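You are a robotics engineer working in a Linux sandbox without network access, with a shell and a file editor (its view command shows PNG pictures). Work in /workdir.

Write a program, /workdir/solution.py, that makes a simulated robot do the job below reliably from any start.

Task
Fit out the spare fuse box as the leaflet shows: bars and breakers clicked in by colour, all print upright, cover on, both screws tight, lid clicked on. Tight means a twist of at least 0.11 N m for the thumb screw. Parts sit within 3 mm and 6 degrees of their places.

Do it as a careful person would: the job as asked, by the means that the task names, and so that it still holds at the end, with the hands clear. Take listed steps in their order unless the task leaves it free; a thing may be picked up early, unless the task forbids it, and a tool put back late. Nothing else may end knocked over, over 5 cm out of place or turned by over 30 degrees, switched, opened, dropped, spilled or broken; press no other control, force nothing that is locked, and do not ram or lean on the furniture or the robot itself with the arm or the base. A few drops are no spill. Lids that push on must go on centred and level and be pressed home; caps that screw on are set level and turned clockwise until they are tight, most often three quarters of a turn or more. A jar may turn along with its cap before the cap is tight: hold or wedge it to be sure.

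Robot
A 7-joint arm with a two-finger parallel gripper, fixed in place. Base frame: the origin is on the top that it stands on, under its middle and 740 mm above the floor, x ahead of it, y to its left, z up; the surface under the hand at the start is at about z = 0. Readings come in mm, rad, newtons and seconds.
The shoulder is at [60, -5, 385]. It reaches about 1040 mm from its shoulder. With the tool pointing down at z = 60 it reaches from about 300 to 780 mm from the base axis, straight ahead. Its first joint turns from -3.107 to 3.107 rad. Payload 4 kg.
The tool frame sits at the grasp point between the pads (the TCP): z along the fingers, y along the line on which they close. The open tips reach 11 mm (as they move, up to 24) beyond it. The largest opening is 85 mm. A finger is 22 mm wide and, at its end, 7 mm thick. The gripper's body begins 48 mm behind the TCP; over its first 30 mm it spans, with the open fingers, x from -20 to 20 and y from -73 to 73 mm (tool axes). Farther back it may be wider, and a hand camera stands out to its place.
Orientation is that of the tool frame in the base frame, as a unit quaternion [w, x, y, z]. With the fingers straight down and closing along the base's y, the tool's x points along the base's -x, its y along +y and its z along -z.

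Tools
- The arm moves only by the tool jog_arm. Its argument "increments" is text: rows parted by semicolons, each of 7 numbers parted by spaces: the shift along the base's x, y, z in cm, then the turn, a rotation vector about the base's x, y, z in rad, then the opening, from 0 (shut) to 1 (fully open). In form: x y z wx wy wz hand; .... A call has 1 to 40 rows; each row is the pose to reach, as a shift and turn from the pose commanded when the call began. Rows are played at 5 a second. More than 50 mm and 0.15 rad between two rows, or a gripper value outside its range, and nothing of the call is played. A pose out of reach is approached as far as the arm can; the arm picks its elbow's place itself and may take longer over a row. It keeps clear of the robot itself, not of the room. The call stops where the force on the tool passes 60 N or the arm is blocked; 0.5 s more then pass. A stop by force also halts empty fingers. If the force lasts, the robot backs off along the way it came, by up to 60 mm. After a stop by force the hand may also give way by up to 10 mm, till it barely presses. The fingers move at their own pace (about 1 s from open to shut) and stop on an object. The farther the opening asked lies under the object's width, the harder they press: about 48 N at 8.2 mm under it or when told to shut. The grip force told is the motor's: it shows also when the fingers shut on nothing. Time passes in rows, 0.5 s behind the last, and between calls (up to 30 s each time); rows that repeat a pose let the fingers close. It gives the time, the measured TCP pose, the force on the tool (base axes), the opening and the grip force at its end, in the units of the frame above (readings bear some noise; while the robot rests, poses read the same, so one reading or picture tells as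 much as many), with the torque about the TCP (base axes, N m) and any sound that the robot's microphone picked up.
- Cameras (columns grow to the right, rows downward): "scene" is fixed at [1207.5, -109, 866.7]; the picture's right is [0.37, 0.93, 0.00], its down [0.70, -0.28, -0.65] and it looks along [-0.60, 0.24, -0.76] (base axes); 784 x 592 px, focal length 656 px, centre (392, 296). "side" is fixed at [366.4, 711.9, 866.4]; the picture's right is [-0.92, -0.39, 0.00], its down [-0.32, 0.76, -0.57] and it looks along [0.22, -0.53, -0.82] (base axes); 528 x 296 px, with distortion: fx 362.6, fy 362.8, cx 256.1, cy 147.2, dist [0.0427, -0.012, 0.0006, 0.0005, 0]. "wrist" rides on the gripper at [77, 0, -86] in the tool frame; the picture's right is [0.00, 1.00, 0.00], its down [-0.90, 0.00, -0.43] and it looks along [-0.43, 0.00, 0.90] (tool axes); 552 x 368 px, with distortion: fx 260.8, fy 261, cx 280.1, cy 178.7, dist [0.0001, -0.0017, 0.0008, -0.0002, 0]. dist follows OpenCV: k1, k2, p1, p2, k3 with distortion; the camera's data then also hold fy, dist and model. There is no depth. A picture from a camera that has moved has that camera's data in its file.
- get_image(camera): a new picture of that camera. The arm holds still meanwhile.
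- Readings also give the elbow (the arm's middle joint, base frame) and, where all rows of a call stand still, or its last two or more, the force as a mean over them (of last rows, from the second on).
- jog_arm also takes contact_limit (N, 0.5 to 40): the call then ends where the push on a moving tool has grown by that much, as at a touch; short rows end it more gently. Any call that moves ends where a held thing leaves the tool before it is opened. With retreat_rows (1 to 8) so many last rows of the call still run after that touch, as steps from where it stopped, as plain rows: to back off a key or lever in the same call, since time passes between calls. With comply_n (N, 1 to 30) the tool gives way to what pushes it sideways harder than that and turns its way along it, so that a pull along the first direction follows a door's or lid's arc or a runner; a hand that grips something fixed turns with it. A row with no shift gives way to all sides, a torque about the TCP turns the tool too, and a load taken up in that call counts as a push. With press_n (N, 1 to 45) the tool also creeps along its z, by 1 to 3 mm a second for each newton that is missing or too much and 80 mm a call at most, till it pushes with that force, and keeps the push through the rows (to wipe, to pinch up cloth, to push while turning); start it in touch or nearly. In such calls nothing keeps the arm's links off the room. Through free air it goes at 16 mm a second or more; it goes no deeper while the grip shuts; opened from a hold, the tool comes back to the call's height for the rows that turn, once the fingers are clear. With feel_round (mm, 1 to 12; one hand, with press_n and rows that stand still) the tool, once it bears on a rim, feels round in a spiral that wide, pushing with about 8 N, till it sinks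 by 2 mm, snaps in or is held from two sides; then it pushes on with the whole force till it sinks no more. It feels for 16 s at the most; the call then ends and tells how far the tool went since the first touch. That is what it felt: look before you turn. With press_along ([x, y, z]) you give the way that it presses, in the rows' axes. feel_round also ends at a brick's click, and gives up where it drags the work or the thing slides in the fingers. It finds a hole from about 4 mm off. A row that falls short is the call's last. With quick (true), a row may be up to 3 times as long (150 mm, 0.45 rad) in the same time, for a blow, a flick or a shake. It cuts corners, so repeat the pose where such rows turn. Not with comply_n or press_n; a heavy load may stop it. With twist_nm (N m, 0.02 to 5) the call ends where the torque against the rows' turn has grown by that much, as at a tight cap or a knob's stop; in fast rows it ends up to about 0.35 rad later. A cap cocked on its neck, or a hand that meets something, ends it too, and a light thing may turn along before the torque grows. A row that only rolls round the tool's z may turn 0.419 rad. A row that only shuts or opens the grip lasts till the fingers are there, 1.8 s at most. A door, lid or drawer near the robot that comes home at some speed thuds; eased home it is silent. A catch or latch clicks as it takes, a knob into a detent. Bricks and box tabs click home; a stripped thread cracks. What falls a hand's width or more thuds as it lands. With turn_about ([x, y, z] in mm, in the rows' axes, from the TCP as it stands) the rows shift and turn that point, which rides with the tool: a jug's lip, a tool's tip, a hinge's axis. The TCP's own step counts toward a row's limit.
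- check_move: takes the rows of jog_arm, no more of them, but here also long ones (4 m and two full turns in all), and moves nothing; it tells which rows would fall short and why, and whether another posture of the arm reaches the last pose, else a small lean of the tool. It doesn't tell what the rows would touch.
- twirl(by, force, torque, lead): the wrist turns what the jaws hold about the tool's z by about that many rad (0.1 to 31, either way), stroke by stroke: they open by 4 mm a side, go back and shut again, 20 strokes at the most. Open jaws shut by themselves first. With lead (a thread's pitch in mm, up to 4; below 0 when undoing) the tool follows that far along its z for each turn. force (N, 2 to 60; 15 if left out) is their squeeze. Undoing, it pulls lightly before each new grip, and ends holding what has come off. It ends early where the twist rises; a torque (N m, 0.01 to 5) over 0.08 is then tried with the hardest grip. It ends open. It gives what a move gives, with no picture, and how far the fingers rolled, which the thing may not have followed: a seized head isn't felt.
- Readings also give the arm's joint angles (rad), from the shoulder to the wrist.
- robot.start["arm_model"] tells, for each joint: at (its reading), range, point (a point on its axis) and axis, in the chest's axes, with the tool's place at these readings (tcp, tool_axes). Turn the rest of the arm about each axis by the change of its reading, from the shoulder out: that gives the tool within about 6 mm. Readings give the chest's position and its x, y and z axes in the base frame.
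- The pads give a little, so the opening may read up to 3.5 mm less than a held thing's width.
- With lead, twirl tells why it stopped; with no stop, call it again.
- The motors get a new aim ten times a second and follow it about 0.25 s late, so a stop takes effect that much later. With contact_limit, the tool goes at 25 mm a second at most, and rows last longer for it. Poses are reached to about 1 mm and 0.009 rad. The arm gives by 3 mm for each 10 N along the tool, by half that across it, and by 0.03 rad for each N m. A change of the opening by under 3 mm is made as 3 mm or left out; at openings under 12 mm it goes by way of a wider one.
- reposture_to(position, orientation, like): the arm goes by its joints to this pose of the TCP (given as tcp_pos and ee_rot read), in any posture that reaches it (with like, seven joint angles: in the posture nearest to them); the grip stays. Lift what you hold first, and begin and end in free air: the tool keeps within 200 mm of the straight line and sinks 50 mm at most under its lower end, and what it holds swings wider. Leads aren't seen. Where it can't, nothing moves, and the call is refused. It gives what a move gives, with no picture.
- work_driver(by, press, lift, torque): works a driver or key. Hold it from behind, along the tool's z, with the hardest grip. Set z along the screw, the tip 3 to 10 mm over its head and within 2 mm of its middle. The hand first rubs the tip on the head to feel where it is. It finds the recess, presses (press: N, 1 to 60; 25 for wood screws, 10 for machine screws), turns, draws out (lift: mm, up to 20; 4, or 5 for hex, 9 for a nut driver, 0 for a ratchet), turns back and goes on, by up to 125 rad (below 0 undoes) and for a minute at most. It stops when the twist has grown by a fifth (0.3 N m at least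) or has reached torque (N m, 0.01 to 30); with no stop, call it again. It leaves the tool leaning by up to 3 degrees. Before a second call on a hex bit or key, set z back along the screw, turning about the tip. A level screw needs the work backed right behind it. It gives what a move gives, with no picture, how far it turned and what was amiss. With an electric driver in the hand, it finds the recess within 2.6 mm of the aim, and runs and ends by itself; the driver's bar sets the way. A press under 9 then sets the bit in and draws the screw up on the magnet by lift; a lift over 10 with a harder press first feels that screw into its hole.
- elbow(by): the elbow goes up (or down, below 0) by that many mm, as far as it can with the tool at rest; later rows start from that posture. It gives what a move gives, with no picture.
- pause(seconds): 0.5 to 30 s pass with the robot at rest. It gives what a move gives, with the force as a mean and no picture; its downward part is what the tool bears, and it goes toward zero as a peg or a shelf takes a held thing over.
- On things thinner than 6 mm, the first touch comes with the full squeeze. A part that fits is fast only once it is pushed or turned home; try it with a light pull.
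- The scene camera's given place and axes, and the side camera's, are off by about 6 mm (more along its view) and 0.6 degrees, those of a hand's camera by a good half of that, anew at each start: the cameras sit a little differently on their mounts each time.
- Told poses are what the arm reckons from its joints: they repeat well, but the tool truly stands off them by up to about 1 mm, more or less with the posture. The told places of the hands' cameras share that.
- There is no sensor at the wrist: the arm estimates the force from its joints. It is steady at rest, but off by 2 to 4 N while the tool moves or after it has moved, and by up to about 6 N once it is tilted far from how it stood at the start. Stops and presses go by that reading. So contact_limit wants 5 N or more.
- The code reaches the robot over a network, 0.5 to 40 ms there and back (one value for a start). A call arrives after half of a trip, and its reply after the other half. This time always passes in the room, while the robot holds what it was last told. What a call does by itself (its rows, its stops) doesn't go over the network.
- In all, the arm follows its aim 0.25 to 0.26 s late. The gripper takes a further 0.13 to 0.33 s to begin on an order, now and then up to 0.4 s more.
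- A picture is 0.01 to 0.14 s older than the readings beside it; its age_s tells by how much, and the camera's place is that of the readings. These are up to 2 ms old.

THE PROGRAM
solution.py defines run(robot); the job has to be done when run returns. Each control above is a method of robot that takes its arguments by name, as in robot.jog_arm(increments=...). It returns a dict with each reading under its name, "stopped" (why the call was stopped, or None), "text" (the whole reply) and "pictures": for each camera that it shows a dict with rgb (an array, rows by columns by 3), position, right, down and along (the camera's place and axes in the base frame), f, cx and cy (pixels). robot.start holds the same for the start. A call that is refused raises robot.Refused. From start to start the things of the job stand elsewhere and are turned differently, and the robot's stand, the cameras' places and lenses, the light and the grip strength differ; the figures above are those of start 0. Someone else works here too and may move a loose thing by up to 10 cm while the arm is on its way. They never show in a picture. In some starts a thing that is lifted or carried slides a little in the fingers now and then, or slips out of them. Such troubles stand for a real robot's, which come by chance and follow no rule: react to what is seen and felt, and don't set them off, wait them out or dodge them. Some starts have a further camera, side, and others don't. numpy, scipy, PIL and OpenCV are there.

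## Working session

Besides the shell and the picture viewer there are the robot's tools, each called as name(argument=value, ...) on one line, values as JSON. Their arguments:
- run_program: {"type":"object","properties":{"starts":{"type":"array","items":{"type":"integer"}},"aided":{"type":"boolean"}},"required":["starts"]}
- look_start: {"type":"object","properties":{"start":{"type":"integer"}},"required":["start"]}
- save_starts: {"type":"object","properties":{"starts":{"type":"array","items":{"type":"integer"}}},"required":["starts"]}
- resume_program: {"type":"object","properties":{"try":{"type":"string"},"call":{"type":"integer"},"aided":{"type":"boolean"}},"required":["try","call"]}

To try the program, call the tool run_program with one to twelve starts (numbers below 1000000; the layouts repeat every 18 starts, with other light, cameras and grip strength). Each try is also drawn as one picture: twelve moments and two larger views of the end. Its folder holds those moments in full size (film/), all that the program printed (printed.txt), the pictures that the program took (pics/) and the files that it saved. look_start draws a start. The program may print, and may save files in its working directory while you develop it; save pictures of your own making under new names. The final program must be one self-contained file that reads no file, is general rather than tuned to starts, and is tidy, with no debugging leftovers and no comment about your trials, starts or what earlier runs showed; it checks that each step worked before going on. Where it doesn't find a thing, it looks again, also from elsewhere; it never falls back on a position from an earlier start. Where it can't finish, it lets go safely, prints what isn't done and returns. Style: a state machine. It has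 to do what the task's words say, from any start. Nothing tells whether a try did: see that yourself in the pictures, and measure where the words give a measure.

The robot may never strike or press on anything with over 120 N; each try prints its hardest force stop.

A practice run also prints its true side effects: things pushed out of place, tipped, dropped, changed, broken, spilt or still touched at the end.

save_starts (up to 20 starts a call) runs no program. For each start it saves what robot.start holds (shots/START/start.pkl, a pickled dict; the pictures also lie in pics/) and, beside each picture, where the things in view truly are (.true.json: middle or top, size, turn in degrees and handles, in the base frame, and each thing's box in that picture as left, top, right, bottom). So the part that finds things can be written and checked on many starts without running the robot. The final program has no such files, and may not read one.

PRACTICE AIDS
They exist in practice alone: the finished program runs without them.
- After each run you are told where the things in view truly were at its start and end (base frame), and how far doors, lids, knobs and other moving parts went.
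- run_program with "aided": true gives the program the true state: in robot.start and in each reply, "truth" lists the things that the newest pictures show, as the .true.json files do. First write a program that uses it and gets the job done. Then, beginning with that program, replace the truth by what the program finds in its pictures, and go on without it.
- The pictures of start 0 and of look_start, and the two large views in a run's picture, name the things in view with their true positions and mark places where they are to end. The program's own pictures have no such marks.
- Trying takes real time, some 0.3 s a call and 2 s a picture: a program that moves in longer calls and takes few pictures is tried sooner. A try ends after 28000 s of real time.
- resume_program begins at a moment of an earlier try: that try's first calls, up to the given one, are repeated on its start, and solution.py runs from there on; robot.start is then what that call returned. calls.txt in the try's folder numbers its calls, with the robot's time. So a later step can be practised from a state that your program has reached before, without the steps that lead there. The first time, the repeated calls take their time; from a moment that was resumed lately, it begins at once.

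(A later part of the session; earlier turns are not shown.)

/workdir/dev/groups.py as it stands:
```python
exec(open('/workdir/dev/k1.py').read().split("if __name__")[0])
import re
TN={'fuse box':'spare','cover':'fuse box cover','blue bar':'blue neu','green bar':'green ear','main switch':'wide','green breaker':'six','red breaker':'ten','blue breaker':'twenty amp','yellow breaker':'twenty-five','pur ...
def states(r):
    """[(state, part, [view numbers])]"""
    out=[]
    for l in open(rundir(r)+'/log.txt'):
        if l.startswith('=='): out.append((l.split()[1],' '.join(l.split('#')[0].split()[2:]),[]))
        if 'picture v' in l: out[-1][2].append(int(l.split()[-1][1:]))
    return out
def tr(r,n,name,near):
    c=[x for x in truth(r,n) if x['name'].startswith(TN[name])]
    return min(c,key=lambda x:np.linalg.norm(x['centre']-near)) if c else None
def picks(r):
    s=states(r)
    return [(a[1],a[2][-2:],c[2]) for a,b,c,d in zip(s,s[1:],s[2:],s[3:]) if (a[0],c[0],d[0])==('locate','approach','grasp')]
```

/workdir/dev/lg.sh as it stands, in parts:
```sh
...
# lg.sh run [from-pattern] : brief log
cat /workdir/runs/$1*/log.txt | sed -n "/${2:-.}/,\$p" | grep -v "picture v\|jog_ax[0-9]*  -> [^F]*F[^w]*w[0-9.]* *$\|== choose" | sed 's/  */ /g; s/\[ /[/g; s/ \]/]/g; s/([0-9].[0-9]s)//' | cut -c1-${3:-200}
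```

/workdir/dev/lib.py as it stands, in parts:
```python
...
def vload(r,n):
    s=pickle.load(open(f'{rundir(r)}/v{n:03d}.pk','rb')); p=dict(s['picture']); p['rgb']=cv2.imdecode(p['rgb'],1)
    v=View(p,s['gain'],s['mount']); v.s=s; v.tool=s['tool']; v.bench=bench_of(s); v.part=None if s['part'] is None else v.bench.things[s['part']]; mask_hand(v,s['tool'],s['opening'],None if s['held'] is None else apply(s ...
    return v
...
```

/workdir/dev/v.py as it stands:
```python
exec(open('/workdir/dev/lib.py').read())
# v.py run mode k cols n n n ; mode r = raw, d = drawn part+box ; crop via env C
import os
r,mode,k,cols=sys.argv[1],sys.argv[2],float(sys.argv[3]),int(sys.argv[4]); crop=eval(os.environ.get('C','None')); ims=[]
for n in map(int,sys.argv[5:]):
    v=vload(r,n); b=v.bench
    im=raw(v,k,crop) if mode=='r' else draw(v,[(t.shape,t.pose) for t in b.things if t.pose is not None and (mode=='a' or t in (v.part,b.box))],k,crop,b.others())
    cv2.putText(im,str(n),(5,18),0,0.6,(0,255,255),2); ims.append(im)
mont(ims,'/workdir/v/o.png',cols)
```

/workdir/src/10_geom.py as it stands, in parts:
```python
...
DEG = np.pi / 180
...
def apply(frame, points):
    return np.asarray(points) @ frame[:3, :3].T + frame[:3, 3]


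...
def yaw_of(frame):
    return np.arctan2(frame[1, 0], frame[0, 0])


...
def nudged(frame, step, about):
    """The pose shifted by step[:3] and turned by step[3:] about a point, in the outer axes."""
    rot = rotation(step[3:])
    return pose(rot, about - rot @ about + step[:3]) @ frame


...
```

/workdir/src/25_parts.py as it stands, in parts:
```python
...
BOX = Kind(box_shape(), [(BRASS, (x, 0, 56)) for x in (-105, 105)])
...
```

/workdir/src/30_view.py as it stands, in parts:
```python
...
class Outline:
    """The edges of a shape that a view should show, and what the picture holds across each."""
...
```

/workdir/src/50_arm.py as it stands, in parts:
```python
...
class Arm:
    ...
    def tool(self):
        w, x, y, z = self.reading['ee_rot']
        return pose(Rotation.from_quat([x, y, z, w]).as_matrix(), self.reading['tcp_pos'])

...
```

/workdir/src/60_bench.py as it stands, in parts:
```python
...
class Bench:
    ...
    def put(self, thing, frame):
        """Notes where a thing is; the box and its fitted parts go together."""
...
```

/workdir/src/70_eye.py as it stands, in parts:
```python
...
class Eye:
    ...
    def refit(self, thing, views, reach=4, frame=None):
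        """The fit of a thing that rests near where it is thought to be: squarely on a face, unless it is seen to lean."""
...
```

```bash
cd /workdir; grep -H "feel_=" runs/02[6-9]*/log.txt | while IFS= read l; do f=${l%%:*}; n=$(echo "$l" | sed 's/.*#\([0-9]*\) t=.*/\1/'); p=$(awk -v n="#$n " 'index($0,"== seat"){s=$3" "$4} index($0,"   "n)==1{print s; exit}' $f); nx=$(grep -A6 "   #$n t=" $f | grep -m1 "TROUBLE\|== press" | cut -c1-12); echo "$(basename $(dirname $f)) #$n $p $(echo "$l" | sed 's/.*w[0-9.]* //' | sed 's/the tool went since the first touch://' | cut -c1-80) $nx"; done
```

```text
026_start0 #199 green bar  [' [-0.1, 0.6, -0.1]'] !! TROUBLE g
026_start0 #524 cover #521 5: it sank and bears again, or is held from t [' [-1.7, -0.8, -6.8]'] == press cov
026_start0 #625 right screw  [' [0.1, 5.8, -3.3]'] !! TROUBLE r
026_start0 #633 right screw 5: it sank and bears again, or is held from t [' [3.7, -6.3, -6.6]'] == press rig
026_start10 #474 right screw 5: it sank and bears again, or is held from t [' [-1.3, -0.1, -8.6]'] == press rig
026_start10 #503 lid #500 5: it sank and bears again, or is held from t [' [-1.5, -1.6, -5.0]', 'heard: sn == press lid
026_start14 #390 right screw  [' [-0.7, 0.2, -0.6]'] == press rig
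026_start3 #456 cover #453  [' [-0.9, -0.6, -2.7]'] == press cov
026_start3 #509 left screw 5: it sank and bears again, or is held from t [' [-0.3, -1.1, -5.4]'] == press lef
027_start12 #540 left screw 5: it sank and bears again, or is held from t [' [-0.4, 0.8, -5.6]'] == press lef
027_start12 #573 right screw 5: it sank and bears again, or is held from t [' [-0.2, 0.5, -4.6]'] == press rig
027_start13 #503 lid #500 5: it sank and bears again, or is held from t [' [-1.7, -0.9, -3.2]'] == press lid
027_start5 #395 right screw  [' [-0.6, -0.1, -0.5]'] == press rig
027_start7 #478 left screw 5: it sank and bears again, or is held from t [' [1.0, 0.3, -6.3]'] == press lef
027_start7 #645 lid #642 5: it sank and bears again, or is held from t [' [-0.2, -1.0, -4.8]', 'heard: sn == press lid
028_start18 #278 green breaker 5: it sank and bears again, or is held from t [' [0.0, 0.3, 0.1]'] !! TROUBLE g
028_start18 #286 green breaker 5: it sank and bears again, or is held from t [' [-0.8, 0.9, -1.1]', 'heard: pop == press gre
028_start19 #390 cover #387 5: it sank and bears again, or is held from t [' [-0.2, -2.3, -15.7]'] == press cov
028_start19 #422 left screw  [' [-1.1, -0.1, -0.6]'] == press lef
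028_start19 #528 lid #525 5: it sank and bears again, or is held from t [' [-1.3, -0.3, -3.6]'] == press lid
028_start21 #361 yellow breaker 5: it sank and bears again, or is held from t [' [0.7, 0.9, 0.1]'] !! TROUBLE y
028_start21 #485 left screw 5: it sank and bears again, or is held from t [' [0.1, 0.0, -4.0]'] == press lef
028_start21 #545 right screw  [' [0.1, 0.0, -0.8]'] == press rig
028_start26 #454 right screw 5: it sank and bears again, or is held from t [' [-1.4, 0.5, -6.2]'] == press rig
029_start40 #132 green bar  [' [-4.1, -10.6, -0.1]'] !! TROUBLE g
029_start40 #149 green bar  [' [-8.3, -5.0, -0.1]'] !! TROUBLE g
029_start40 #393 cover #390  [' [-3.4, 1.3, -1.4]'] == press cov
029_start40 #424 cover #421 5: it sank and bears again, or is held from t [' [-1.8, 3.1, -5.4]'] !! TROUBLE c
029_start40 #462 cover #459 5: it sank and bears again, or is held from t [' [-1.4, -4.2, -1.4]'] !! TROUBLE c
029_start40 #472 cover #469 5: it sank and bears again, or is held from t [' [-4.4, 0.4, -15.5]'] == press cov
029_start40 #604 lid #601  [' [0.4, -2.8, -4.1]'] == press lid
029_start43 #557 lid #554  [' [-0.3, 0.1, -3.9]'] == press lid
029_start45 #750 lid #747 5: it sank and bears again, or is held from t [' [-2.9, 0.2, -3.6]'] == press lid
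029_start50 #440 right screw  [' [-1.2, -0.4, -0.9]'] == press rig
029_start50 #487 lid #484 5: it sank and bears again, or is held from t [' [-1.0, 0.0, -2.1]'] == press lid
```

```bash
cd /workdir; f=runs/029_start40/log.txt; a=$(grep -n "== bring cover" $f | head -1 | cut -d: -f1); b=$(grep -n "== note cover" $f | cut -d: -f1); sed -n "${a},${b}p" $f | grep -v "refit\|picture\|elbow" | sed 's/  */ /g; s/\[ /[/g; s/ \]/]/g; s/([0-9].[0-9]s)//' | cut -c1-200 | head -100
```

```text
== bring cover #384 t=713 real=1350
 #385 t=716 jog_ax14 -> [438.8 -78.6 180.9] F[-0.2 -2.7 -2.7] w54.0 
 in_hand TRUE [10.5 0.7 45.5] err [0.5 -1. -0.7] tilt 1/0 0.61 n206 intool moved [-0.24 -0.24 0.21] 0.4deg inbox [-0.3 -110. 107.8] rpy [0.1 -0.1 0.1] 
 track fuse box True moved [0. 0. 0.] 0.0deg TRUE [-28.4 -108.7 142.1] err [-0.5 -1.4 -0.8] tilt 0/0 
 #387 t=722 jog_ax9 conta=7.0 -> [515.4 0.5 166.5] F[0.6 -1.7 -2.3] w54.0 
 in_hand TRUE [10.7 0.3 46.2] err [0.1 -0.6 -0.9] tilt 0/0 0.56 n208 intool moved [-0.48 -0.35 0.64] 0.4deg inbox [-0.2 -0.1 92.9] rpy [0.1 0.1 -0.3] 
 track fuse box True moved [0. 0. 0.] 0.0deg TRUE [-23. 1. 128.6] err [-0.5 -1.4 -0.8] tilt 0/0 
 #389 t=725 jog_ax4 conta=7.0 -> [515.6 0.4 124.] F[2. -0.3 -0.2] w54.0 
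 in_hand TRUE [10.7 0.5 45.6] err [-0.2 -0.4 -0.6] tilt 0/0 0.62 n204 intool moved [-0.67 0.06 0.5] 0.2deg inbox [-0.3 -0.3 50.4] rpy [-0.1 -0.1 0.1] 
 track fuse box True moved [0. 0. 0.] 0.0deg TRUE [-6.8 1.2 89.3] err [-0.5 -1.4 -0.8] tilt 0/0 
== seat cover #390 t=725 real=1372
 #391 t=726 jog_ax2 -> [516.6 0.3 121.9] F[-1.1 -1.3 -0.8] w54.0 
 #392 t=730 jog_ax17 conta=7.0 -> [516. -0.3 102.5] F[0.9 -1.8 -2.] w54.0 stopped in row 13: the force on the tool changed by as much 
 #393 t=747 jog_ax5 press=8 feel_=4 -> [512.7 0.6 95.3] F[-8.9 2.8 7.4] w54.0 ['the tool went since the first touch: [-3.4, 1.3, -1.4]']
 in_hand TRUE [11. -0.6 45.] err [0.1 -0. -0.4] tilt 0/0 0.47 n155 intool moved [-0.2 -0.71 -0.04] 0.9deg inbox [-2.2 -2.7 22.4] rpy [0.1 0.1 -2.1] 
== press cover #394 t=747 real=1434
 #395 t=748 jog_ax3 -> [512.9 0.5 95.2] F[-4.6 2.9 1.2] w54.3 
 #396 t=750 jog_ax1 -> [512.8 0.5 95.2] F[0.4 -1.6 -0.2] w64.2 
 #397 t=752 jog_ax6 -> [504.6 9.1 182.5] F[-0.6 -1.8 0.5] w64.2 
== check cover #397 t=752 real=1443
 #399 t=756 jog_ax4 -> [533.5 -10.6 272.3] F[1.6 -1. 2.3] w64.2 
 #401 t=758 jog_ax6 -> [584.1 -95.5 250.8] F[-0.3 -2.4 0.9] w64.2 
 find cover True [532.2 -17.1 33.4] rpy [0.1 0. -46.1] moved [-3.24 1.34 1.38] 2.1deg 
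!! TROUBLE cover it has not stayed in its place 
== locate cover #402 t=758 real=1453
 #403 t=761 jog_ax4 -> [554.6 -47.2 270.1] F[-0.1 -3. 0.9] w64.2 
 #405 t=764 jog_ax14 -> [562.1 4.6 268.6] F[0.4 -2.5 1.6] w64.2 
 find cover True [532.4 -17. 33.2] rpy [0. 0.1 -46.1] moved [0.18 0.08 -0.22] 0.0deg 
 glance False 
== reach cover #406 t=764 real=1461
 plan final=True w=54.0 tool [2.2 0. 63.] rpy [180. 7.5 0.] lean 8>7 goal [535.4 -18.5 32.] rpy [0. 0. -44.] 
 #407 t=770 jog_ax12 -> [538.2 -22.4 185.6] F[0. -1.3 0.4] w64.2 
== approach cover #407 t=770 real=1466
 track cover True moved [-0.2 -0.18 -0.28] 0.0deg TRUE [10.9 2.4 127.3] err [-1.2 -1.3 -0.7] tilt 0/0 
 #409 t=774 jog_ax5 conta=7.0 -> [534.6 -20.7 130.4] F[-0.1 -2.8 0.8] w64.2 
 track cover True moved [-0.09 -0.17 -0.1] 0.0deg TRUE [6.1 0.7 72.2] err [-1.2 -1.2 -0.6] tilt 0/0 
 #411 t=777 jog_ax4 conta=7.0 -> [534.5 -18.9 96.5] F[-0.1 -2.1 0.4] w64.2 
 track cover True moved [-0.15 -0.19 -0.2] 0.1deg TRUE [3.4 2.1 38.4] err [-1.1 -1. -0.4] tilt 0/0 
== grasp cover #412 t=777 real=1477
 #413 t=779 jog_ax1 -> [533.7 -19.7 96.7] F[-0.1 -4.2 1.] w54.0 
 #414 t=781 jog_ax8 -> [534.4 -18.4 156.7] F[0.9 -3.9 -0.9] w54.0 
 in_hand TRUE [3.9 0.8 38.5] err [-1.4 -1. 0.3] tilt 0/0 0.60 n249 intool moved [0.21 -0.18 0.93] 0.4deg inbox [-3.6 -0.3 81.9] rpy [0.2 0.2 -1.7] 
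== bring cover #415 t=781 real=1486
 #416 t=783 jog_ax6 -> [460. -100.3 181.9] F[0. -1.1 0.1] w54.0 
 in_hand TRUE [3.4 1. 38.8] err [-1. -1.2 -0.4] tilt 1/0 0.58 n248 intool moved [0.11 -0.24 0.45] 0.5deg inbox [0. -111.4 107.5] rpy [-0.2 0. -0.1] 
 track fuse box True moved [0. 0. 0.] 0.0deg TRUE [12.6 -109.2 141.9] err [2. -2.8 -0.8] tilt 0/0 
 #418 t=789 jog_ax9 conta=7.0 -> [538. -19.5 168.] F[0.3 -2.1 -0.8] w54.0 
 in_hand TRUE [3.4 1.2 38.9] err [-1.2 -1.2 -0.5] tilt 0/0 0.57 n248 intool moved [-0.13 0.08 0.42] 0.6deg inbox [-0.5 1.2 93.7] rpy [0.1 0.3 0.4] 
 track fuse box True moved [0. 0. 0.] 0.0deg TRUE [12.5 4.4 128.5] err [2. -2.8 -0.8] tilt 0/0 
 #420 t=792 jog_ax4 conta=7.0 -> [537.2 -20.8 124.3] F[0.2 -2.5 -0.6] w54.0 
 in_hand TRUE [3.5 0.2 39.2] err [-1.2 -0.2 -0.4] tilt 1/0 0.61 n250 intool moved [0.01 -0.04 0.82] 0.5deg inbox [0.5 -0.5 49.6] rpy [-0. -0.3 -0.1] 
 track fuse box True moved [0. 0. 0.] 0.0deg TRUE [5.7 2.2 85.3] err [2. -2.8 -0.8] tilt 0/0 
== seat cover #421 t=792 real=1506
 #422 t=793 jog_ax2 -> [536.9 -20.9 123.5] F[-0.4 -2.3 -0.7] w54.0 
 #423 t=794 jog_ax17 conta=7.0 -> [537.2 -20.9 121.3] F[-0.5 -1.9 -0.5] w54.0 stopped in row 4: the force on the tool changed by as much a 
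 #424 t=801 jog_ax5 press=8 feel_=4 -> [536.3 -17.8 114.5] F[0.2 -1.8 -1.] w54.0 stopped in row 5: it sank and bears again, or is held from t ['the tool went since the first touch: [-1.8, 3.1, -5.4]']
 #425 t=803 jog_ax8 -> [536.1 -17.5 174.] F[1. -3.3 -2.2] w54.0 
!! TROUBLE cover it does not go into its place 
== recover cover #425 t=803 real=1528
 #426 t=805 jog_ax8 -> [536.3 -17.5 233.8] F[2.2 -2.4 0.1] w54.0 
 #427 t=806 jog_ax4 -> [559.3 -52.5 253.] F[-0.2 -2.8 -1.4] w54.0 
 #429 t=809 jog_ax10 -> [632.5 -14.6 233.7] F[1.1 -3. 0.1] w54.0 
 glance False 
 in_hand TRUE [2.4 1.5 38.4] err [0.2 -1.8 -0.3] tilt 8/8 0.58 n250 intool moved [-0.14 -0.19 0.15] 1.0deg inbox [59. 62.8 160.6] rpy [-0.1 8.4 43.8] 
== set_down cover #431 t=809 real=1541
 #432 t=814 jog_ax20 -> [784.5 -162.1 144.7] F[1.2 -1. -1.3] w54.0 
 in_hand TRUE [1.4 -0.7 38.8] err [1.9 2.3 -0.9] tilt 0/0 SLID 0.58 n250 intool moved [0.56 1.94 -0.12] 0.3deg inbox [280.3 71. 70.7] rpy [-0. 0.4 178.9] 
 glance False 
 #434 t=818 jog_ax6 conta=7.0 -> [782.4 -164.1 81.5] F[-0.4 -1.6 -0.7] w54.0 
 #435 t=820 jog_ax20 conta=5 -> [784.1 -164.5 74.6] F[1.9 -1.3 0.4] w54.0 stopped in row 8: the force on the tool changed by as much a 
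 #436 t=821 jog_ax1 -> [783.4 -164. 74.7] F[0.6 -1.6 0.8] w64.2 
 #437 t=823 jog_ax6 -> [780.4 -160.8 164.7] F[1.1 -1.8 1.9] w64.2 
== locate cover #437 t=823 real=1559
 #438 t=824 jog_ax4 -> [717.2 -102.7 229.3] F[-0.6 -2.8 -1.2] w64.2 
 #440 t=830 jog_ax24 -> [699.2 -165.2 216.] F[0.2 -1.4 1.] w64.2 
 #441 t=834 jog_ax19 -> [708.8 -212. 228.6] F[1.9 -1.1 0.2] w64.2 
 find cover True [785.3 -164.2 11.1] rpy [0.1 0.1 135.4] moved [0.56 -0.28 1.06] 0.4deg 
 glance False 
== reach cover #442 t=834 real=1570
 plan final=True w=54.0 tool [8.2 0. 62.2] rpy [180. 7.5 0.] lean 8>7 goal [535.4 -18.5 32.] rpy [0. 0. -44.] 
 #443 t=842 jog_ax26 -> [740.7 -169.5 182.6] F[1.7 -0.9 2.] w64.2 
 #444 t=847 jog_ax21 -> [774.9 -153.8 162.7] F[0.7 -3.1 0.8] w64.2 
== approach cover #444 t=847 real=1579
 track cover True moved [0.1 0.47 -0.67] 0.1deg TRUE [2. -1.9 127.6] err [0.6 2.6 -0.5] tilt 0/0 
 #446 t=850 jog_ax5 conta=7.0 -> [777.8 -156.7 108.2] F[0.5 -2.3 1.] w64.2 
 track cover True moved [-0.15 -0.03 -0.03] 0.0deg TRUE [-1.5 -2.2 73.] err [0.7 2.5 -0.5] tilt 0/0 
 #448 t=854 jog_ax4 conta=7.0 -> [779.9 -157.6 72.8] F[1. -0.8 1.6] w64.2 
 track cover True moved [-0.12 -0.05 -0.05] 0.1deg TRUE [-4. -3. 37.6] err [0.8 2.4 -0.4] tilt 0/0 
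== grasp cover #449 t=854 real=1588
 #450 t=856 jog_ax1 -> [780. -157.2 73.2] F[-0.8 -2.9 2.5] w54.0 
 #451 t=858 jog_ax8 -> [780.3 -158.1 133.] F[1.7 -3.5 -2.1] w54.0 
 in_hand TRUE [-4. -0.8 37.8] err [1.2 2.2 -0.1] tilt 0/0 0.62 n267 intool moved [0.39 1.34 0.54] 0.2deg inbox [280.9 70.8 59.9] rpy [-0. 0.2 179.2] 
== bring cover #452 t=858 real=1595
 #453 t=864 jog_ax26 -> [490.3 -105.9 179.9] F[0.6 -2.1 -0.8] w54.0 
 #454 t=865 jog_ax3 -> [465.2 -101.5 179.6] F[1.1 -2.4 -1.] w54.0 
 in_hand TRUE [-3.5 1.6 38.4] err [-0.6 -1.6 -0.4] tilt 1/0 0.61 n266 intool moved [-0.75 -0.06 0.71] 0.2deg inbox [-1.6 -108.7 106.5] rpy [-0.2 -0.2 0.4] 
 track fuse box True moved [0. 0. 0.] 0.0deg TRUE [9.1 -106.3 140.2] err [2. -2.8 -0.8] tilt 0/0 
 #456 t=871 jog_ax9 conta=7.0 -> [541.5 -25.2 167.2] F[0.2 -3. -1.3] w54.0 
 in_hand TRUE [-3.4 0.9 38.] err [-0.7 -1.1 0.2] tilt 0/0 0.56 n266 intool moved [-0.81 -0.18 0.89] 0.3deg inbox [0. -0.2 93.9] rpy [0.2 0. 0.] 
 track fuse box True moved [0. 0. 0.] 0.0deg TRUE [5.7 2.6 128.5] err [2. -2.8 -0.8] tilt 0/0 
```

```bash
cd /workdir; export OMP_NUM_THREADS=1 OPENBLAS_NUM_THREADS=1; for f in runs/02[789]*/log.txt; do echo "$(basename $(dirname $f)) $(grep -A12 -m1 "== bring cover" $f | grep -m3 "picture\|refit fuse\|track" | sed 's/  */ /g; s/\[ /[/g' | sed 's/TRUE.*err/err/; s/tilt.*//; s/moved[^)]*)$//' | tr '\n' ' ' | cut -c1-170)"; done; f=runs/029_start45/log.txt; a=$(grep -n "== locate lid" $f | head -1 | cut -d: -f1); sed -n "${a},\$p" $f | grep "find\|track\|TROUBLE\|picture\|==" | sed 's/  */ /g; s/\[ /[/g; s/ \]/]/g; s/([0-9].[0-9]s)//' | cut -c1-170 | head -60
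```

```text
027_start11 
027_start12  #442 picture v145  refit fuse box x1 0.42 n326   track fuse box True moved [0. 0. 0.] 0.0deg err [1.2 0.1 -0.2]  
027_start13  #383 picture v127  refit fuse box x1 0.48 n327   track fuse box True moved [0. 0. 0.] 0.0deg err [2.3 0.4 0.4]  
027_start15  #372 picture v124  refit fuse box x1 0.41 n162   track fuse box True moved [0. 0. 0.] 0.0deg err [-0. -0.3 -0.5]  
027_start16  #342 picture v112  refit fuse box x1 0.42 n302   track fuse box True moved [0. 0. 0.] 0.0deg err [-0.2 -0.4 -0.6]  
027_start5  #323 picture v102  refit fuse box x1 0.46 n316   track fuse box True moved [0. 0. 0.] 0.0deg err [-0.9 -0.8 -1.1]  
027_start7  #442 picture v146  refit fuse box x1 0.48 n320   track fuse box True moved [0. 0. 0.] 0.0deg err [-1.5 -0.3 -0.9]  
027_start8  #372 picture v120  refit fuse box x1 0.46 n302   track fuse box True moved [0. 0. 0.] 0.0deg err [0.1 -1.3 -0.5]  
028_start18  #463 picture v149  refit fuse box x1 0.40 n170   track fuse box True moved [0. 0. 0.] 0.0deg err [-0.2 0.3 -0.5]  
028_start19  #383 picture v123  refit fuse box x1 0.47 n312   track fuse box True moved [0. 0. 0.] 0.0deg err [-0.4 -0.9 -0.8]  
028_start21  #427 picture v132  refit fuse box x1 0.36 n188   track fuse box True moved [0. 0. 0.] 0.0deg err [-0.2 -1.2 -0.4]  
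028_start22 
028_start24 
028_start26  #341 picture v109  refit fuse box x1 0.44 n322   track fuse box True moved [0. 0. 0.] 0.0deg err [0.5 1.1 -0.4]  
028_start29  #377 picture v123  refit fuse box x1 0.43 n342   track fuse box True moved [0. 0. 0.] 0.0deg err [0.2 1.4 -0.5]  
028_start35  #345 picture v113  refit fuse box x1 0.48 n326   track fuse box True moved [0. 0. 0.] 0.0deg err [0.1 0.2 -0.5]  
029_start40  #386 picture v125  refit fuse box x1 0.43 n350   track fuse box True moved [0. 0. 0.] 0.0deg err [-0.5 -1.4 -0.8]  
029_start41  #325 picture v102  refit fuse box x1 0.47 n348   track fuse box True moved [0. 0. 0.] 0.0deg err [0.8 0.5 -0.1]  
029_start42 
029_start43  #413 picture v133  refit fuse box x1 0.45 n314   track fuse box True moved [0. 0. 0.] 0.0deg err [0.9 -0.5 -0.3]  
029_start45  #375 picture v123  refit fuse box x1 0.00 n2   track fuse box True moved [0. 0. 0.] 0.0deg err [-0.7 -0.6 -0.1]  
029_start46  #356 picture v116  refit fuse box x1 0.46 n350   track fuse box True moved [0. 0. 0.] 0.0deg err [0.6 0.2 -0.3]  
029_start48  #398 picture v130  refit fuse box x1 0.49 n311   track fuse box True moved [0. 0. 0.] 0.0deg err [-0.1 0.4 -0.5]  
029_start50  #370 picture v122  refit fuse box x1 0.47 n310   track fuse box True moved [0. 0. 0.] 0.0deg err [0.4 -0.1 -0.4]  
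== locate lid #515 t=1290 real=2231
 #517 picture v173
 #519 picture v174
 find lid True [823.9 -278.7 9.8] rpy [0. -0. 106.1] moved [-1. 0.54 -0.11] 0.1deg 
== reach lid #519 t=1298 real=2240
== shove lid #519 t=1298 real=2243
 #521 picture v175
 track lid False moved [0. 0. 0.] 0.0deg TRUE [-97.2 6. 56.5] err [0.8 0.1 0.9] tilt 0/0 
!! TROUBLE lid it is not where it was 
== locate lid #521 t=1308 real=2253
 #523 picture v176
 #526 picture v177
 find lid True [823.9 -279.2 10.] rpy [0. -0. 106.2] moved [0.02 -0.48 0.15] 0.0deg 
== reach lid #526 t=1317 real=2264
== shove lid #526 t=1317 real=2265
 #528 picture v178
 track lid False moved [0. 0. 0.] 0.0deg TRUE [-96.7 4.2 56.8] err [1.1 0.5 1.] tilt 0/0 
!! TROUBLE lid it is not where it was 
== locate lid #528 t=1325 real=2275
 #530 picture v179
 #532 picture v180
 find lid True [823.7 -278.8 9.9] rpy [0. -0. 106.1] moved [-0.22 0.43 -0.08] 0.0deg 
== reach lid #532 t=1332 real=2284
== shove lid #532 t=1332 real=2285
 #534 picture v181
 track lid True moved [-0.07 0.11 -0.19] 0.1deg TRUE [104.9 -5.5 50.1] err [-0.5 -0.2 0.8] tilt 0/0 
== locate lid #538 t=1349 real=2311
 #540 picture v182
 #542 picture v183
 find lid True [802.3 -274.6 9.8] rpy [0. 0. 99.2] moved [19.04 -18.09 0.12] 6.9deg 
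== reach lid #542 t=1354 real=2319
== shove lid #542 t=1354 real=2320
 #545 picture v184
 track lid False moved [0. 0. 0.] 0.0deg TRUE [-106.2 -3.7 83.8] err [0.5 -0.2 0.4] tilt 0/0 
!! TROUBLE lid it is not where it was 
== locate lid #545 t=1363 real=2332
 #547 picture v185
 #551 picture v186
 find lid True [802.4 -275.6 9.9] rpy [0. -0. 98.9] moved [0.11 -1.07 0.09] 0.3deg 
== reach lid #551 t=1375 real=2348
== shove lid #551 t=1375 real=2349
 #553 picture v187
 track lid True moved [-0.05 0.21 -0.06] 0.0deg TRUE [106.2 3.7 83.6] err [-1.3 0.3 0.6] tilt 0/0 
== locate lid #557 t=1393 real=2376
 #559 picture v188
 #562 picture v189
 find lid True [803.9 -227.2 10.] rpy [-0. -0. 94.5] moved [1.97 1.22 0.16] 4.4deg 
== reach lid #562 t=1405 real=2393
== shove lid #562 t=1405 real=2394
 #565 picture v190
 track lid True moved [0.09 0.03 -0.07] 0.2deg TRUE [73.6 -46.3 111.1] err [-0.1 0.1 0.1] tilt 0/0 
== locate lid #569 t=1429 real=2426
 #572 picture v191
 #574 picture v192
 find lid True [806.2 -181.7 10.] rpy [0. 0. 91.2] moved [1.71 -0.99 0.04] 3.1deg 
== reach lid #574 t=1437 real=2436
== shove lid #574 t=1437 real=2437
 #576 picture v193
 track lid True moved [0.29 -0.09 -0.17] 0.1deg TRUE [12.4 93. 101.7] err [0.7 0.5 0.3] tilt 0/0 
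== locate lid #580 t=1457 real=2463
```

```bash
cd /workdir; export OMP_NUM_THREADS=1 OPENBLAS_NUM_THREADS=1; f=runs/029_start45/log.txt; a=$(grep -n "== locate lid #580" $f | head -1 | cut -d: -f1); sed -n "${a},\$p" $f | grep "find\|track l\|TROUBLE\|plan f" | sed 's/  */ /g; s/\[ /[/g; s/ \]/]/g; s/([0-9].[0-9]s)//' | cut -c1-150 | head -40; grep -A1 "picture v175\|picture v178\|picture v184" $f | cut -c1-100; grep -A7 "picture v181" $f | cut -c1-150; python3 dev/v.py 029_start45 d 1.5 2 175 178 184 181
```

```text
 find lid True [801.3 -228.3 9.6] rpy [-0. -0. 86.8] moved [6.58 -1.61 -0.24] 4.5deg 
 track lid True moved [-0.12 -0.17 0.16] 0.0deg TRUE [24.1 79.6 135.2] err [1.5 0.6 1.] tilt 0/0 
 find lid True [802.8 -274.8 10.1] rpy [0. 0. 88.1] moved [1.45 0.39 0.35] 1.3deg 
 track lid True moved [-1.27 -0.39 0.07] 1.3deg TRUE [95. 46.2 83.5] err [-1.7 0.7 0.6] tilt 0/0 
 find lid True [801.5 -224.1 10.] rpy [0. 0. 87.8] moved [0.4 4.63 -0.2] 1.0deg 
 track lid True moved [0.07 -0.04 0.01] 0.1deg TRUE [-90.5 -46.6 110.8] err [1.2 0.1 0.3] tilt 0/0 
 find lid True [803.3 -176.9 9.6] rpy [-0. -0. 88.3] moved [1.88 0.65 -0.34] 0.4deg 
 track lid True moved [-0.02 -0.01 0.02] 0.0deg TRUE [-76.4 -2.8 136.6] err [-0.8 0.2 0.7] tilt 0/0 
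 find lid True [804.2 -224.5 10.2] rpy [0. -0. 89.7] moved [0.8 -1.02 0.51] 1.4deg 
 track lid False moved [0. 0. 0.] 0.0deg TRUE [-102.3 -3.6 85.4] err [0.5 -0.2 0.] tilt 0/0 
!! TROUBLE lid it is not where it was 
 find lid True [804.5 -224.3 9.7] rpy [-0. 0. 89.8] moved [0.33 0.12 -0.45] 0.1deg 
 track lid False moved [0. 0. 0.] 0.0deg TRUE [-100.8 -4.6 84.3] err [0.2 -0.4 0.5] tilt 0/0 
!! TROUBLE lid it is not where it was 
 find lid True [805.7 -224. 10.1] rpy [-0. 0. 89.7] moved [1.14 0.31 0.35] 0.1deg 
 track lid True moved [-0.07 -0.11 0.05] 0.1deg TRUE [-49.1 -71. 128.1] err [-0.9 1.3 0.4] tilt 0/0 
 find lid True [794.8 -266.7 9.9] rpy [0. 0. 84.7] moved [1.01 2.01 -0.23] 5.1deg 
 track lid True moved [-0.01 0.1 0.06] 0.0deg TRUE [-81.3 -68.5 91.4] err [0.8 -0.3 0.4] tilt 0/0 
 find lid True [801.3 -240.7 9.6] rpy [0. -0. 82.9] moved [-0.73 -0.36 -0.33] 1.8deg 
 track lid True moved [-0.26 0.04 0.05] 0.2deg TRUE [106.3 26.2 76.1] err [-0.9 0.6 0.8] tilt 0/0 
 find lid True [793.7 -202.6 10.3] rpy [-0. -0. 86.1] moved [1.63 3.9 0.64] 3.4deg 
 track lid True moved [-0.18 0.06 -0.08] 0.3deg TRUE [103.5 2.9 86.4] err [-0.6 0.6 0.1] tilt 0/0 
 find lid True [795.2 -154. 9.7] rpy [0. 0. 86.9] moved [1.53 1.9 -0.52] 1.0deg 
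 track lid True moved [0.07 -0.18 0.06] 0.0deg TRUE [103.4 -26.5 77.1] err [0.9 -0.9 -0.] tilt 0/0 
 find lid True [794.3 -162.2 9.7] rpy [-0. 0. 86.5] moved [1.81 2.5 -0.11] 0.4deg 
 track lid True moved [-0.03 -0.2 -0.07] 0.0deg TRUE [11.2 92.6 100.3] err [1.1 -0.1 0.9] tilt 0/0 
 find lid True [788.3 -209.2 9.7] rpy [0. -0. 83.1] moved [5.22 -1.55 0.11] 3.4deg 
 track lid True moved [-0.52 -0.31 0.07] 0.0deg TRUE [102.5 26.6 90.9] err [-0.4 0.7 0.6] tilt 0/0 
 find lid True [796.4 -162.1 9.9] rpy [0. 0. 82.5] moved [-3.23 2.65 0.15] 0.6deg 
 track lid True moved [-0.05 -0.74 0.21] 0.1deg TRUE [64.4 27.2 86.5] err [0.1 -0.9 0.] tilt 0/0 
 find lid True [789.6 -162.5 9.6] rpy [0. -0. 82.8] moved [8.01 -0.1 -0.49] 0.2deg 
 track lid True moved [-0.46 0.05 -0.03] 0.3deg TRUE [-65.6 27.8 85.7] err [1. -0.1 0.8] tilt 0/0 
 find lid True [745.7 -159.3 9.8] rpy [0. -0. 82.5] moved [2.8 3.49 0.18] 0.6deg 
 plan final=True w=60.0 tool [4.9 0. 23.3] rpy [180. -22.5 180.] lean 22>23 goal [617.3 22.3 78.5] rpy [0. 0. 135.3] 
 track lid True moved [-0.24 0.07 -0.02] 0.5deg TRUE [-18.3 1.4 103.] err [-0.1 -1.5 0.2] tilt 0/0 
 track lid True moved [-0.01 -0.1 0.18] 0.1deg TRUE [-7.2 2.4 47.8] err [0.1 -1.5 0.1] tilt 0/0 
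 track lid True moved [-0.17 -0.15 0.09] 0.1deg TRUE [-1.3 0.8 14.3] err [0.3 -1.4 0.1] tilt 0/0 
   #521 picture v175
   refit lid x1 0.28 n26 moved [-0.71 -0.66  0.17] 0.3deg (0.1s)
--
   #528 picture v178
   refit lid x1 0.27 n26 moved [-0.73 -0.4   0.01] 0.4deg (0.1s)
--
   #545 picture v184
   refit lid x1 0.16 n24 moved [-0.9   3.41  0.16] 0.2deg (0.1s)
   #534 picture v181
   refit lid x1 0.49 n46 moved [-0.58  1.34 -0.02] 0.0deg (0.1s)
   refit lid x3 0.66 n266 moved [-0.07  0.11 -0.19] 0.1deg (0.1s)
   track lid True moved [-0.07  0.11 -0.19] 0.1deg TRUE [104.9  -5.5  50.1] err [-0.5 -0.2  0.8] tilt 0/0  (0.5s)
   #535 t=1341 jog_ax7 conta=7.0 -> [ 893.6 -313.9   39.4] F[ 0.  -0.6  0.9] w0.0  
   #536 t=1346 jog_ax21 conta=7.0 -> [ 843.5 -286.7   39.2] F[ 0.6 -0.2  1.8] w0.0  
   #537 t=1347 jog_ax2  -> [ 847.4 -288.3   38.3] F[-1.3 -0.7  2.2] w0.0  
   #538 t=1349 jog_ax6  -> [ 830.3 -260.6  123.1] F[-0.1 -0.1  2.1] w0.0  
```

View /workdir/v/o.png

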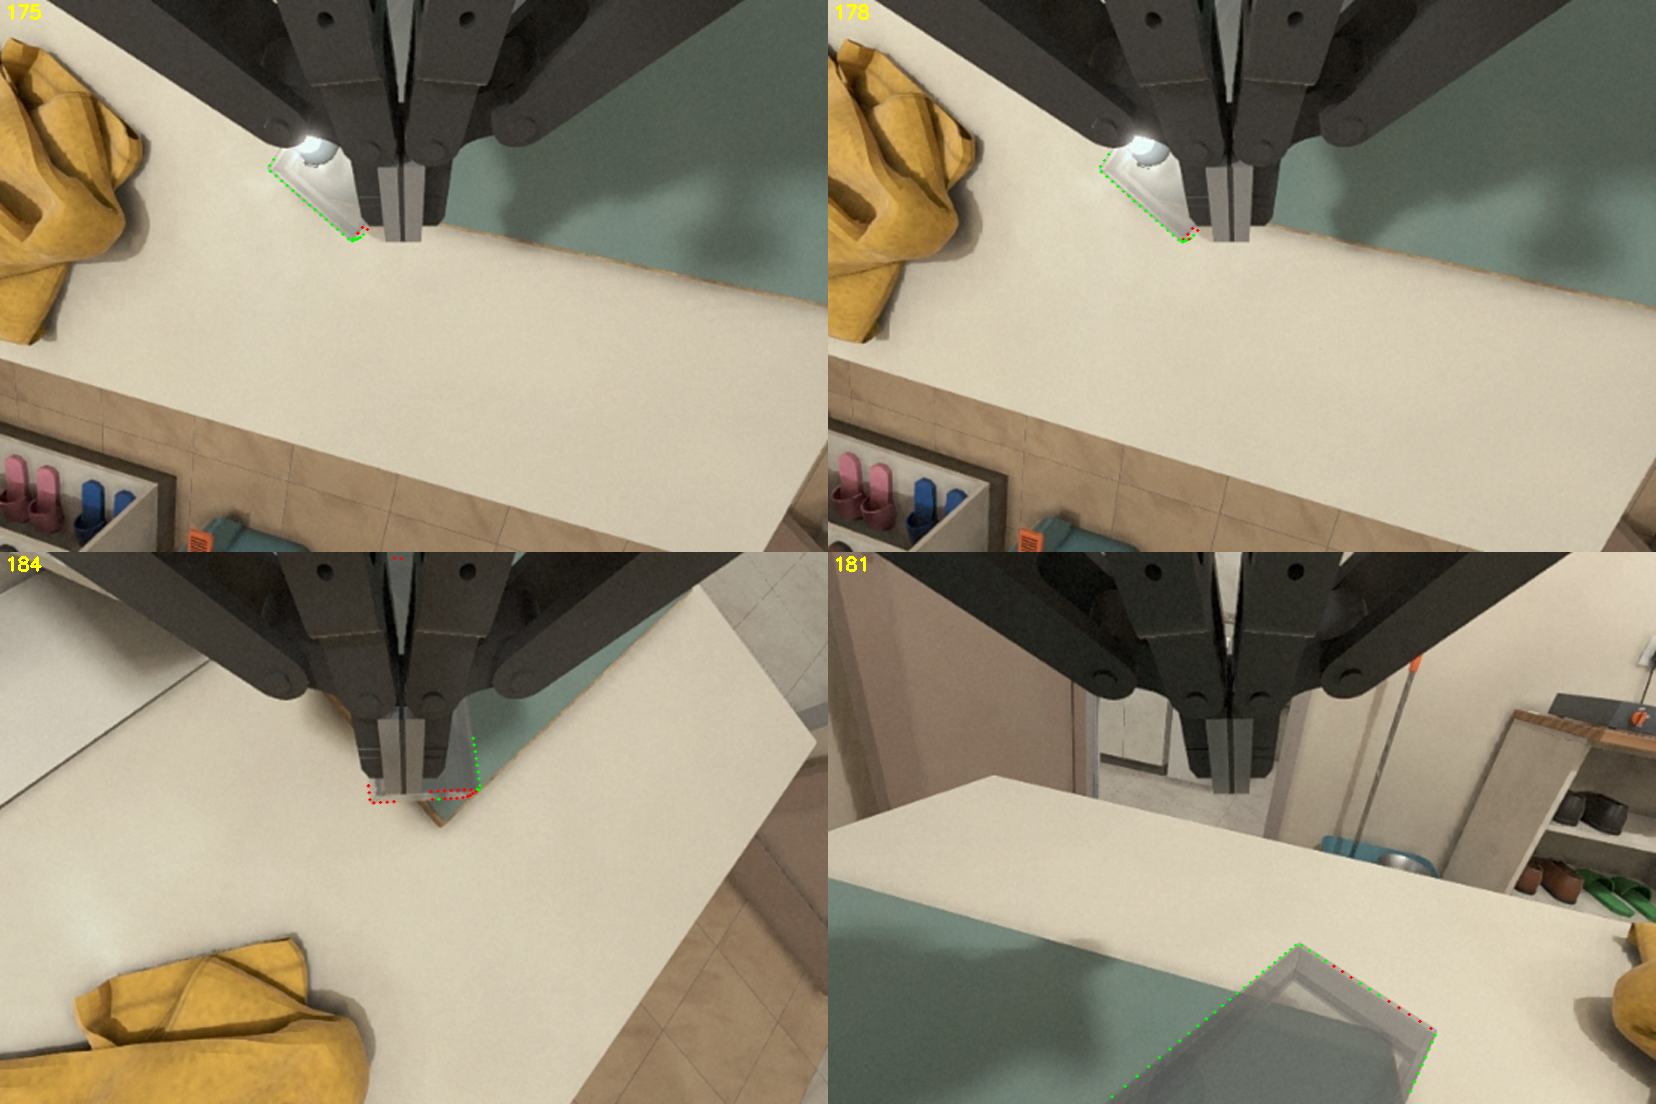

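```bash
cd /workdir; export OMP_NUM_THREADS=1 OPENBLAS_NUM_THREADS=1; cat > dev/g6.py <<'EOF'
exec(open('/workdir/dev/groups.py').read())
# box refit while the cover is held, against the truth
import types,os
for d in sorted(glob.glob('/workdir/runs/02[789]*')):
    r=os.path.basename(d); row=[]
    for st,name,ks in states(r):
        if st=='bring' and name=='cover':
            for k in ks[:3]:
                v=vload(r,k); b=v.bench; b.cover.pose=v.tool@v.s['held']; e=Eye.__new__(Eye); e.bench=b
                x=tr(r,k,'fuse box',b.box.middle); f=e.refit(b.box,[v]); full=Outline(BOX.shape,b.box.pose,v,(),1).worth.sum()
                if not x: continue
                er=lambda T:np.round(np.r_[(apply(T,BOX.shape.middle)-x['centre'])[:2],(yaw_of(T)/DEG-x['yaw']+90)%180-90],1)
                if k==ks[0]: row.append(f"\n  prior {er(b.box.pose)}")
                row.append(f"| {f.score:.2f} n{f.count:.0f}/{full:.0f} {er(f.pose) if f.count>60 else ''}")
    if row: print(r,*row)
EOF
python3 dev/g6.py | sed 's/  */ /g; s/\[ /[/g; s/ \]/]/g' | paste -sd' ' | sed 's/ 02/\n02/g'; grep -h -B2 "track [^f]" runs/02[789]*/log.txt | grep "refit.* x1" | grep -v "cover" | awk '{for(i=1;i<=NF;i++) if($i=="x1") print $2,$3=="x1"?"":$3,$(i+2)}' | sed 's/ n\([0-9]\)/ \1/' | awk '{k=$1" "($3==""?"":$2); n=$NF; if(!(k in m)||n<m[k])m[k]=n} END{for(k in m)print k,m[k]}'; grep -B9 -A12 "#286 t" runs/028_start18/log.txt | grep -v "refit\|picture" | sed 's/  */ /g' | cut -c1-210
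```

```text
027_start12   prior [0.7 -0.8 -0.1] | 0.42 n326/838 [0.6 -1.2 0.1] | 0.19 n79/698 [0.4 -1.8 -0.4] | 0.02 n16/656 
027_start13   prior [1.3 -1.9 -0.1] | 0.47 n316/807 [1.4 -1.9 0.] | 0.22 n68/690 [0.3 -2.2 -0.2] | 0.01 n4/662 
027_start15   prior [-0.3 -0.1 -0.2] | 0.41 n162/732 [-0.6 0.1 -0.3] | 0.27 n58/698 | 0.12 n20/652 
027_start16   prior [0. 0.5 -0.1] | 0.42 n312/788 [0. 0.7 0.1] | 0.20 n68/680 [0.2 0.5 -0.] | 0.03 n10/644 
027_start5   prior [-0.4 1.5 0.1] | 0.46 n318/712 [-0.2 1.1 0.1] | 0.20 n49/663 | 0.01 n2/510 
027_start7   prior [-1. 1.4 0.] | 0.48 n319/780 [-1.7 0.5 0.] | 0.22 n70/677 [-1.3 0.2 -0.4] | 0.01 n10/650 
027_start8   prior [0.9 1. 0.1] | 0.46 n312/792 [0.9 1.1 0.3] | 0.24 n70/692 [1.3 1.2 0.] | 0.02 n8/612 
028_start18   prior [-0.3 -0.2 -0.2] | 0.39 n170/720 [-0.1 -0.9 -0.3] | 0.21 n52/684 | 0.11 n22/642 
028_start19   prior [0.1 1.2 0.4] | 0.47 n312/740 [1.1 0.3 0.5] | 0.22 n65/650 [0. 1.2 0.6] | 0.01 n3/538 
028_start21   prior [0.8 0.8 0.] | 0.36 n190/876 [1.4 1.1 -0.] | 0.36 n170/879 [1.4 1.1 -0.1] | 0.36 n183/818 [0.9 1.2 -0.1]
028_start26   prior [-0.5 -1. -0.1] | 0.44 n322/785 [-0.7 -0.6 0.1] | 0.20 n70/678 [-0.6 -0.5 -0.1] | 0.04 n10/651 
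028_start29   prior [-0.9 -1. 0.1] | 0.43 n338/794 [-1.3 -1.2 0.1] | 0.22 n70/680 [-1.4 -1.2 -0.2] | 0.04 n9/621 
028_start35   prior [-0.3 -0. 0.] | 0.48 n326/716 [-0.4 -0.2 0.1] | 0.23 n62/632 [-0.9 0.1 -0.2] | 0.02 n3/522 
029_start40   prior [0.4 1.5 0.] | 0.43 n348/809 [0.7 0.4 0.1] | 0.19 n58/722 | 0.01 n3/638   prior [3.4 0.5 2.] | 0.41 n227/724 [-0.1 1.8 0.3] | 0.18 n66/672 [0.9 2.6 1.1] | 0.10 n20/616   prior [3.4 0.5 2.] | 0.39 n217/719 [-0.1 1.8 0.3] | 0.18 n62/682 [1.1 1.8 0.8] | 0.11 n14/618   prior [3.4 0.5 2.] | 0.39 n218/728 [0.1 1.7 0.3] | 0.18 n61/682 [2. 3.3 1.6] | 0.10 n20/612 
029_start41   prior [0.1 -0.8 0.] | 0.47 n349/730 [0.1 -0.6 0.1] | 0.24 n66/676 [-0.7 -0.7 -0.2] | 0.01 n3/528 
029_start43   prior [0.9 -0.2 -0.1] | 0.45 n314/796 [0.8 -0. 0.2] | 0.23 n76/700 [1.5 0.4 0.3] | 0.02 n10/652 
029_start45   prior [-0.1 -0.8 0.3] | 0.00 n2/684 | 0.00 n0/744 | 0.00 n0/598 
029_start46   prior [0.1 -0.4 0.1] | 0.46 n350/808 [0.2 -0.7 0.2] | 0.24 n80/724 [0.2 -0. 0.2] | 0.01 n4/666 
029_start48   prior [-0.4 -0.1 -0.] | 0.49 n318/790 [-0.6 -0.2 0.1] | 0.25 n70/684 [-0. 0.3 0.1] | 0.01 n10/659 
029_start50   prior [0.3 -0.1 -0.5] | 0.47 n310/802 [0.2 -0.1 -0.4] | 0.26 n76/692 [0.5 -0.4 -0.4] | 0.02 n13/649 
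lid  24
red breaker 186
purple breaker 180
main switch 78
green breaker 186
blue breaker 184
green bar 64
right screw 0
left screw 73
yellow breaker 183
blue bar 117
 track fuse box True moved [-0.2 0.06 0. ] 0.0deg TRUE [ 11.4 0.5 133.3] err [-0.3 0. -0.5] tilt 0/0 (0.7s)
 #282 t=532 jog_ax5 conta=7.0 -> [520. 97.2 116.4] F[-0.9 -0.1 -1.1] w44.8 
 in_hand TRUE [-4.9 -0.9 39.4] err [ 1.2 1. -3. ] tilt 1/0 0.40 n205 intool moved [0.7 0.42 0.9 ] 0.4deg inbox [-15.3 -0.1 32.5] rpy [-0.3 -0.1 0.5] (0.1s)
 track fuse box True moved [-0.06 -0.12 0. ] 0.0deg TRUE [11.9 0.4 77.4] err [-0.3 0.1 -0.5] tilt 0/0 (0.6s)
== seat green breaker #283 t=532 real=867
 #284 t=534 jog_ax2 -> [518.5 97.5 114.6] F[ 1.1 -1.4 -0.1] w44.8 
 #285 t=536 jog_ax15 conta=7.0 -> [518.5 97.6 97.3] F[ 1.2 -5.5 -2.3] w44.8 stopped in row 12: the force on the tool changed by as much 
 #286 t=545 jog_ax5 press=8 feel_=4 -> [517.9 98.8 95.2] F[ 4.1 -3.9 -2.3] w44.8 stopped in row 5: it sank and bears again, or is held from t ['the tool went since the first touch: [-0.8, 0.9, -1.1]', 'heard: p
== press green breaker #286 t=545 real=899
 #287 t=546 jog_ax3 -> [517.9 98.8 95.3] F[ 5.3 -3.9 -5.2] w44.8 
 #288 t=548 jog_ax1 -> [518.6 97.9 95.2] F[ 1. -0.4 0.9] w54.7 
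 #289 t=550 jog_ax6 -> [516.8 100.3 188.4] F[ 0.2 0.7 -0.2] w54.7 
== note green breaker #289 t=550 real=907 cpu=143 mem=427
== choose green breaker #289 t=550 real=907
== locate red breaker #289 t=550 real=907
 #290 t=551 jog_ax5 -> [418.8 245.1 165.1] F[ 1.4 -0.2 0.8] w54.7 
 #292 t=555 jog_ax14 -> [417.2 249.7 166.3] F[-1.4 0.8 1.2] w54.7 
```

```bash
cd /workdir; export OMP_NUM_THREADS=1 OPENBLAS_NUM_THREADS=1; grep "#286 t" runs/028_start18/log.txt | cut -c200-; cat > dev/g7.py <<'EOF'
exec(open('/workdir/dev/groups.py').read())
# anchor refit in the check state, started 6 mm and 2 deg off
import types,os
rng=np.random.default_rng(1)
for d in sorted(glob.glob('/workdir/runs/02[89]*')):
    r=os.path.basename(d); row=[]
    for st,name,ks in states(r):
        if st=='check':
            vs=[vload(r,k) for k in ks]; b=vs[-1].bench; e=Eye.__new__(Eye); e.bench=b; a=b.anchor; p=vs[-1].part
            x=tr(r,ks[0],a.name,a.middle)
            if not x: continue
            p.pose=e.refit(p,vs).pose
            ang=rng.uniform(0,6.3); b.put(a,nudged(a.pose,np.r_[6*np.cos(ang),6*np.sin(ang),0,0,0,2*DEG*rng.choice([-1,1])],a.middle))
            f=e.refit(a,vs,6)
            er=lambda T:np.round(np.r_[(apply(T,a.shape.middle)-x['centre'])[:2],(yaw_of(T)/DEG-x['yaw']+90)%180-90],1)
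            row.append(f"| {name[:5]} {f.score:.2f} n{f.count:.0f} {er(f.pose)}")
    if row: print(r,*row)
EOF
python3 dev/g7.py | sed 's/  */ /g; s/\[ /[/g; s/ \]/]/g'
```

```text
.1]', 'heard: pop, snap']

028_start18 | cover 0.35 n61 [-1.9 -2.4 -0.2] | left 0.65 n796 [-0.2 0.2 -0.5] | right 0.73 n720 [-0.1 0.1 -0.5]
028_start19 | cover 0.43 n253 [0.1 1.4 0.4] | left 0.75 n818 [0.3 0.7 0.4] | right 0.66 n826 [0. 1.3 0.4]
028_start21 | cover 0.37 n80 [4.6 4.1 -0.1] | left 0.73 n557 [0.8 0.8 -0.1] | right 0.73 n882 [0.9 1.4 -0.]
028_start26 | cover 0.40 n282 [-5.3 3.8 0.] | left 0.68 n694 [-0.3 -0.4 0.] | right 0.65 n796 [-0.2 -1. 0.2]
028_start29 | cover 0.33 n307 [6.1 8.1 0.2] | left 0.69 n582 [-1.5 -1. 0.2] | right 0.72 n494 [-1.4 -0.7 0.1]
028_start35 | cover 0.37 n178 [-0.4 0.7 0.1] | left 0.76 n802 [-0.9 -0.6 0.3] | right 0.70 n546 [-0.8 -0.5 0.2]
029_start40 | cover 0.34 n170 [1.6 4.4 0.3] | cover 0.35 n120 [0.4 2.9 0.5] | left 0.71 n535 [-0.1 1.7 0.2] | right 0.69 n776 [1. 1.9 0.4]
029_start41 | cover 0.44 n312 [-0.4 -0.6 0.] | left 0.67 n712 [0.3 -1.2 0.1] | right 0.73 n572 [0.2 -1.1 0.1]
029_start43 | cover 0.20 n262 [-7.5 -1.4 3.9] | left 0.67 n622 [1. 0.1 0.] | right 0.68 n658 [1.2 0.2 -0.]
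029_start45 | cover 0.32 n196 [-4. -5.1 0.2] | left 0.71 n686 [0.6 -1.4 0.3] | right 0.70 n600 [1.1 -1.1 0.2]
029_start46 | cover 0.43 n276 [0. 0.4 0.1] | left 0.73 n792 [-0.3 -1. -0.1] | right 0.67 n612 [-0.3 -0.7 -0.2]
029_start48 | cover 0.28 n232 [-6.3 -0.8 3.2] | left 0.67 n716 [-1. 0.5 -0.1] | right 0.72 n670 [-1.2 0.4 -0.1]
029_start50 | cover 0.43 n177 [0.6 0.7 -0.6] | left 0.72 n578 [0.7 -0.2 -0.4] | right 0.73 n489 [-0.7 -0.4 -0.5]
```

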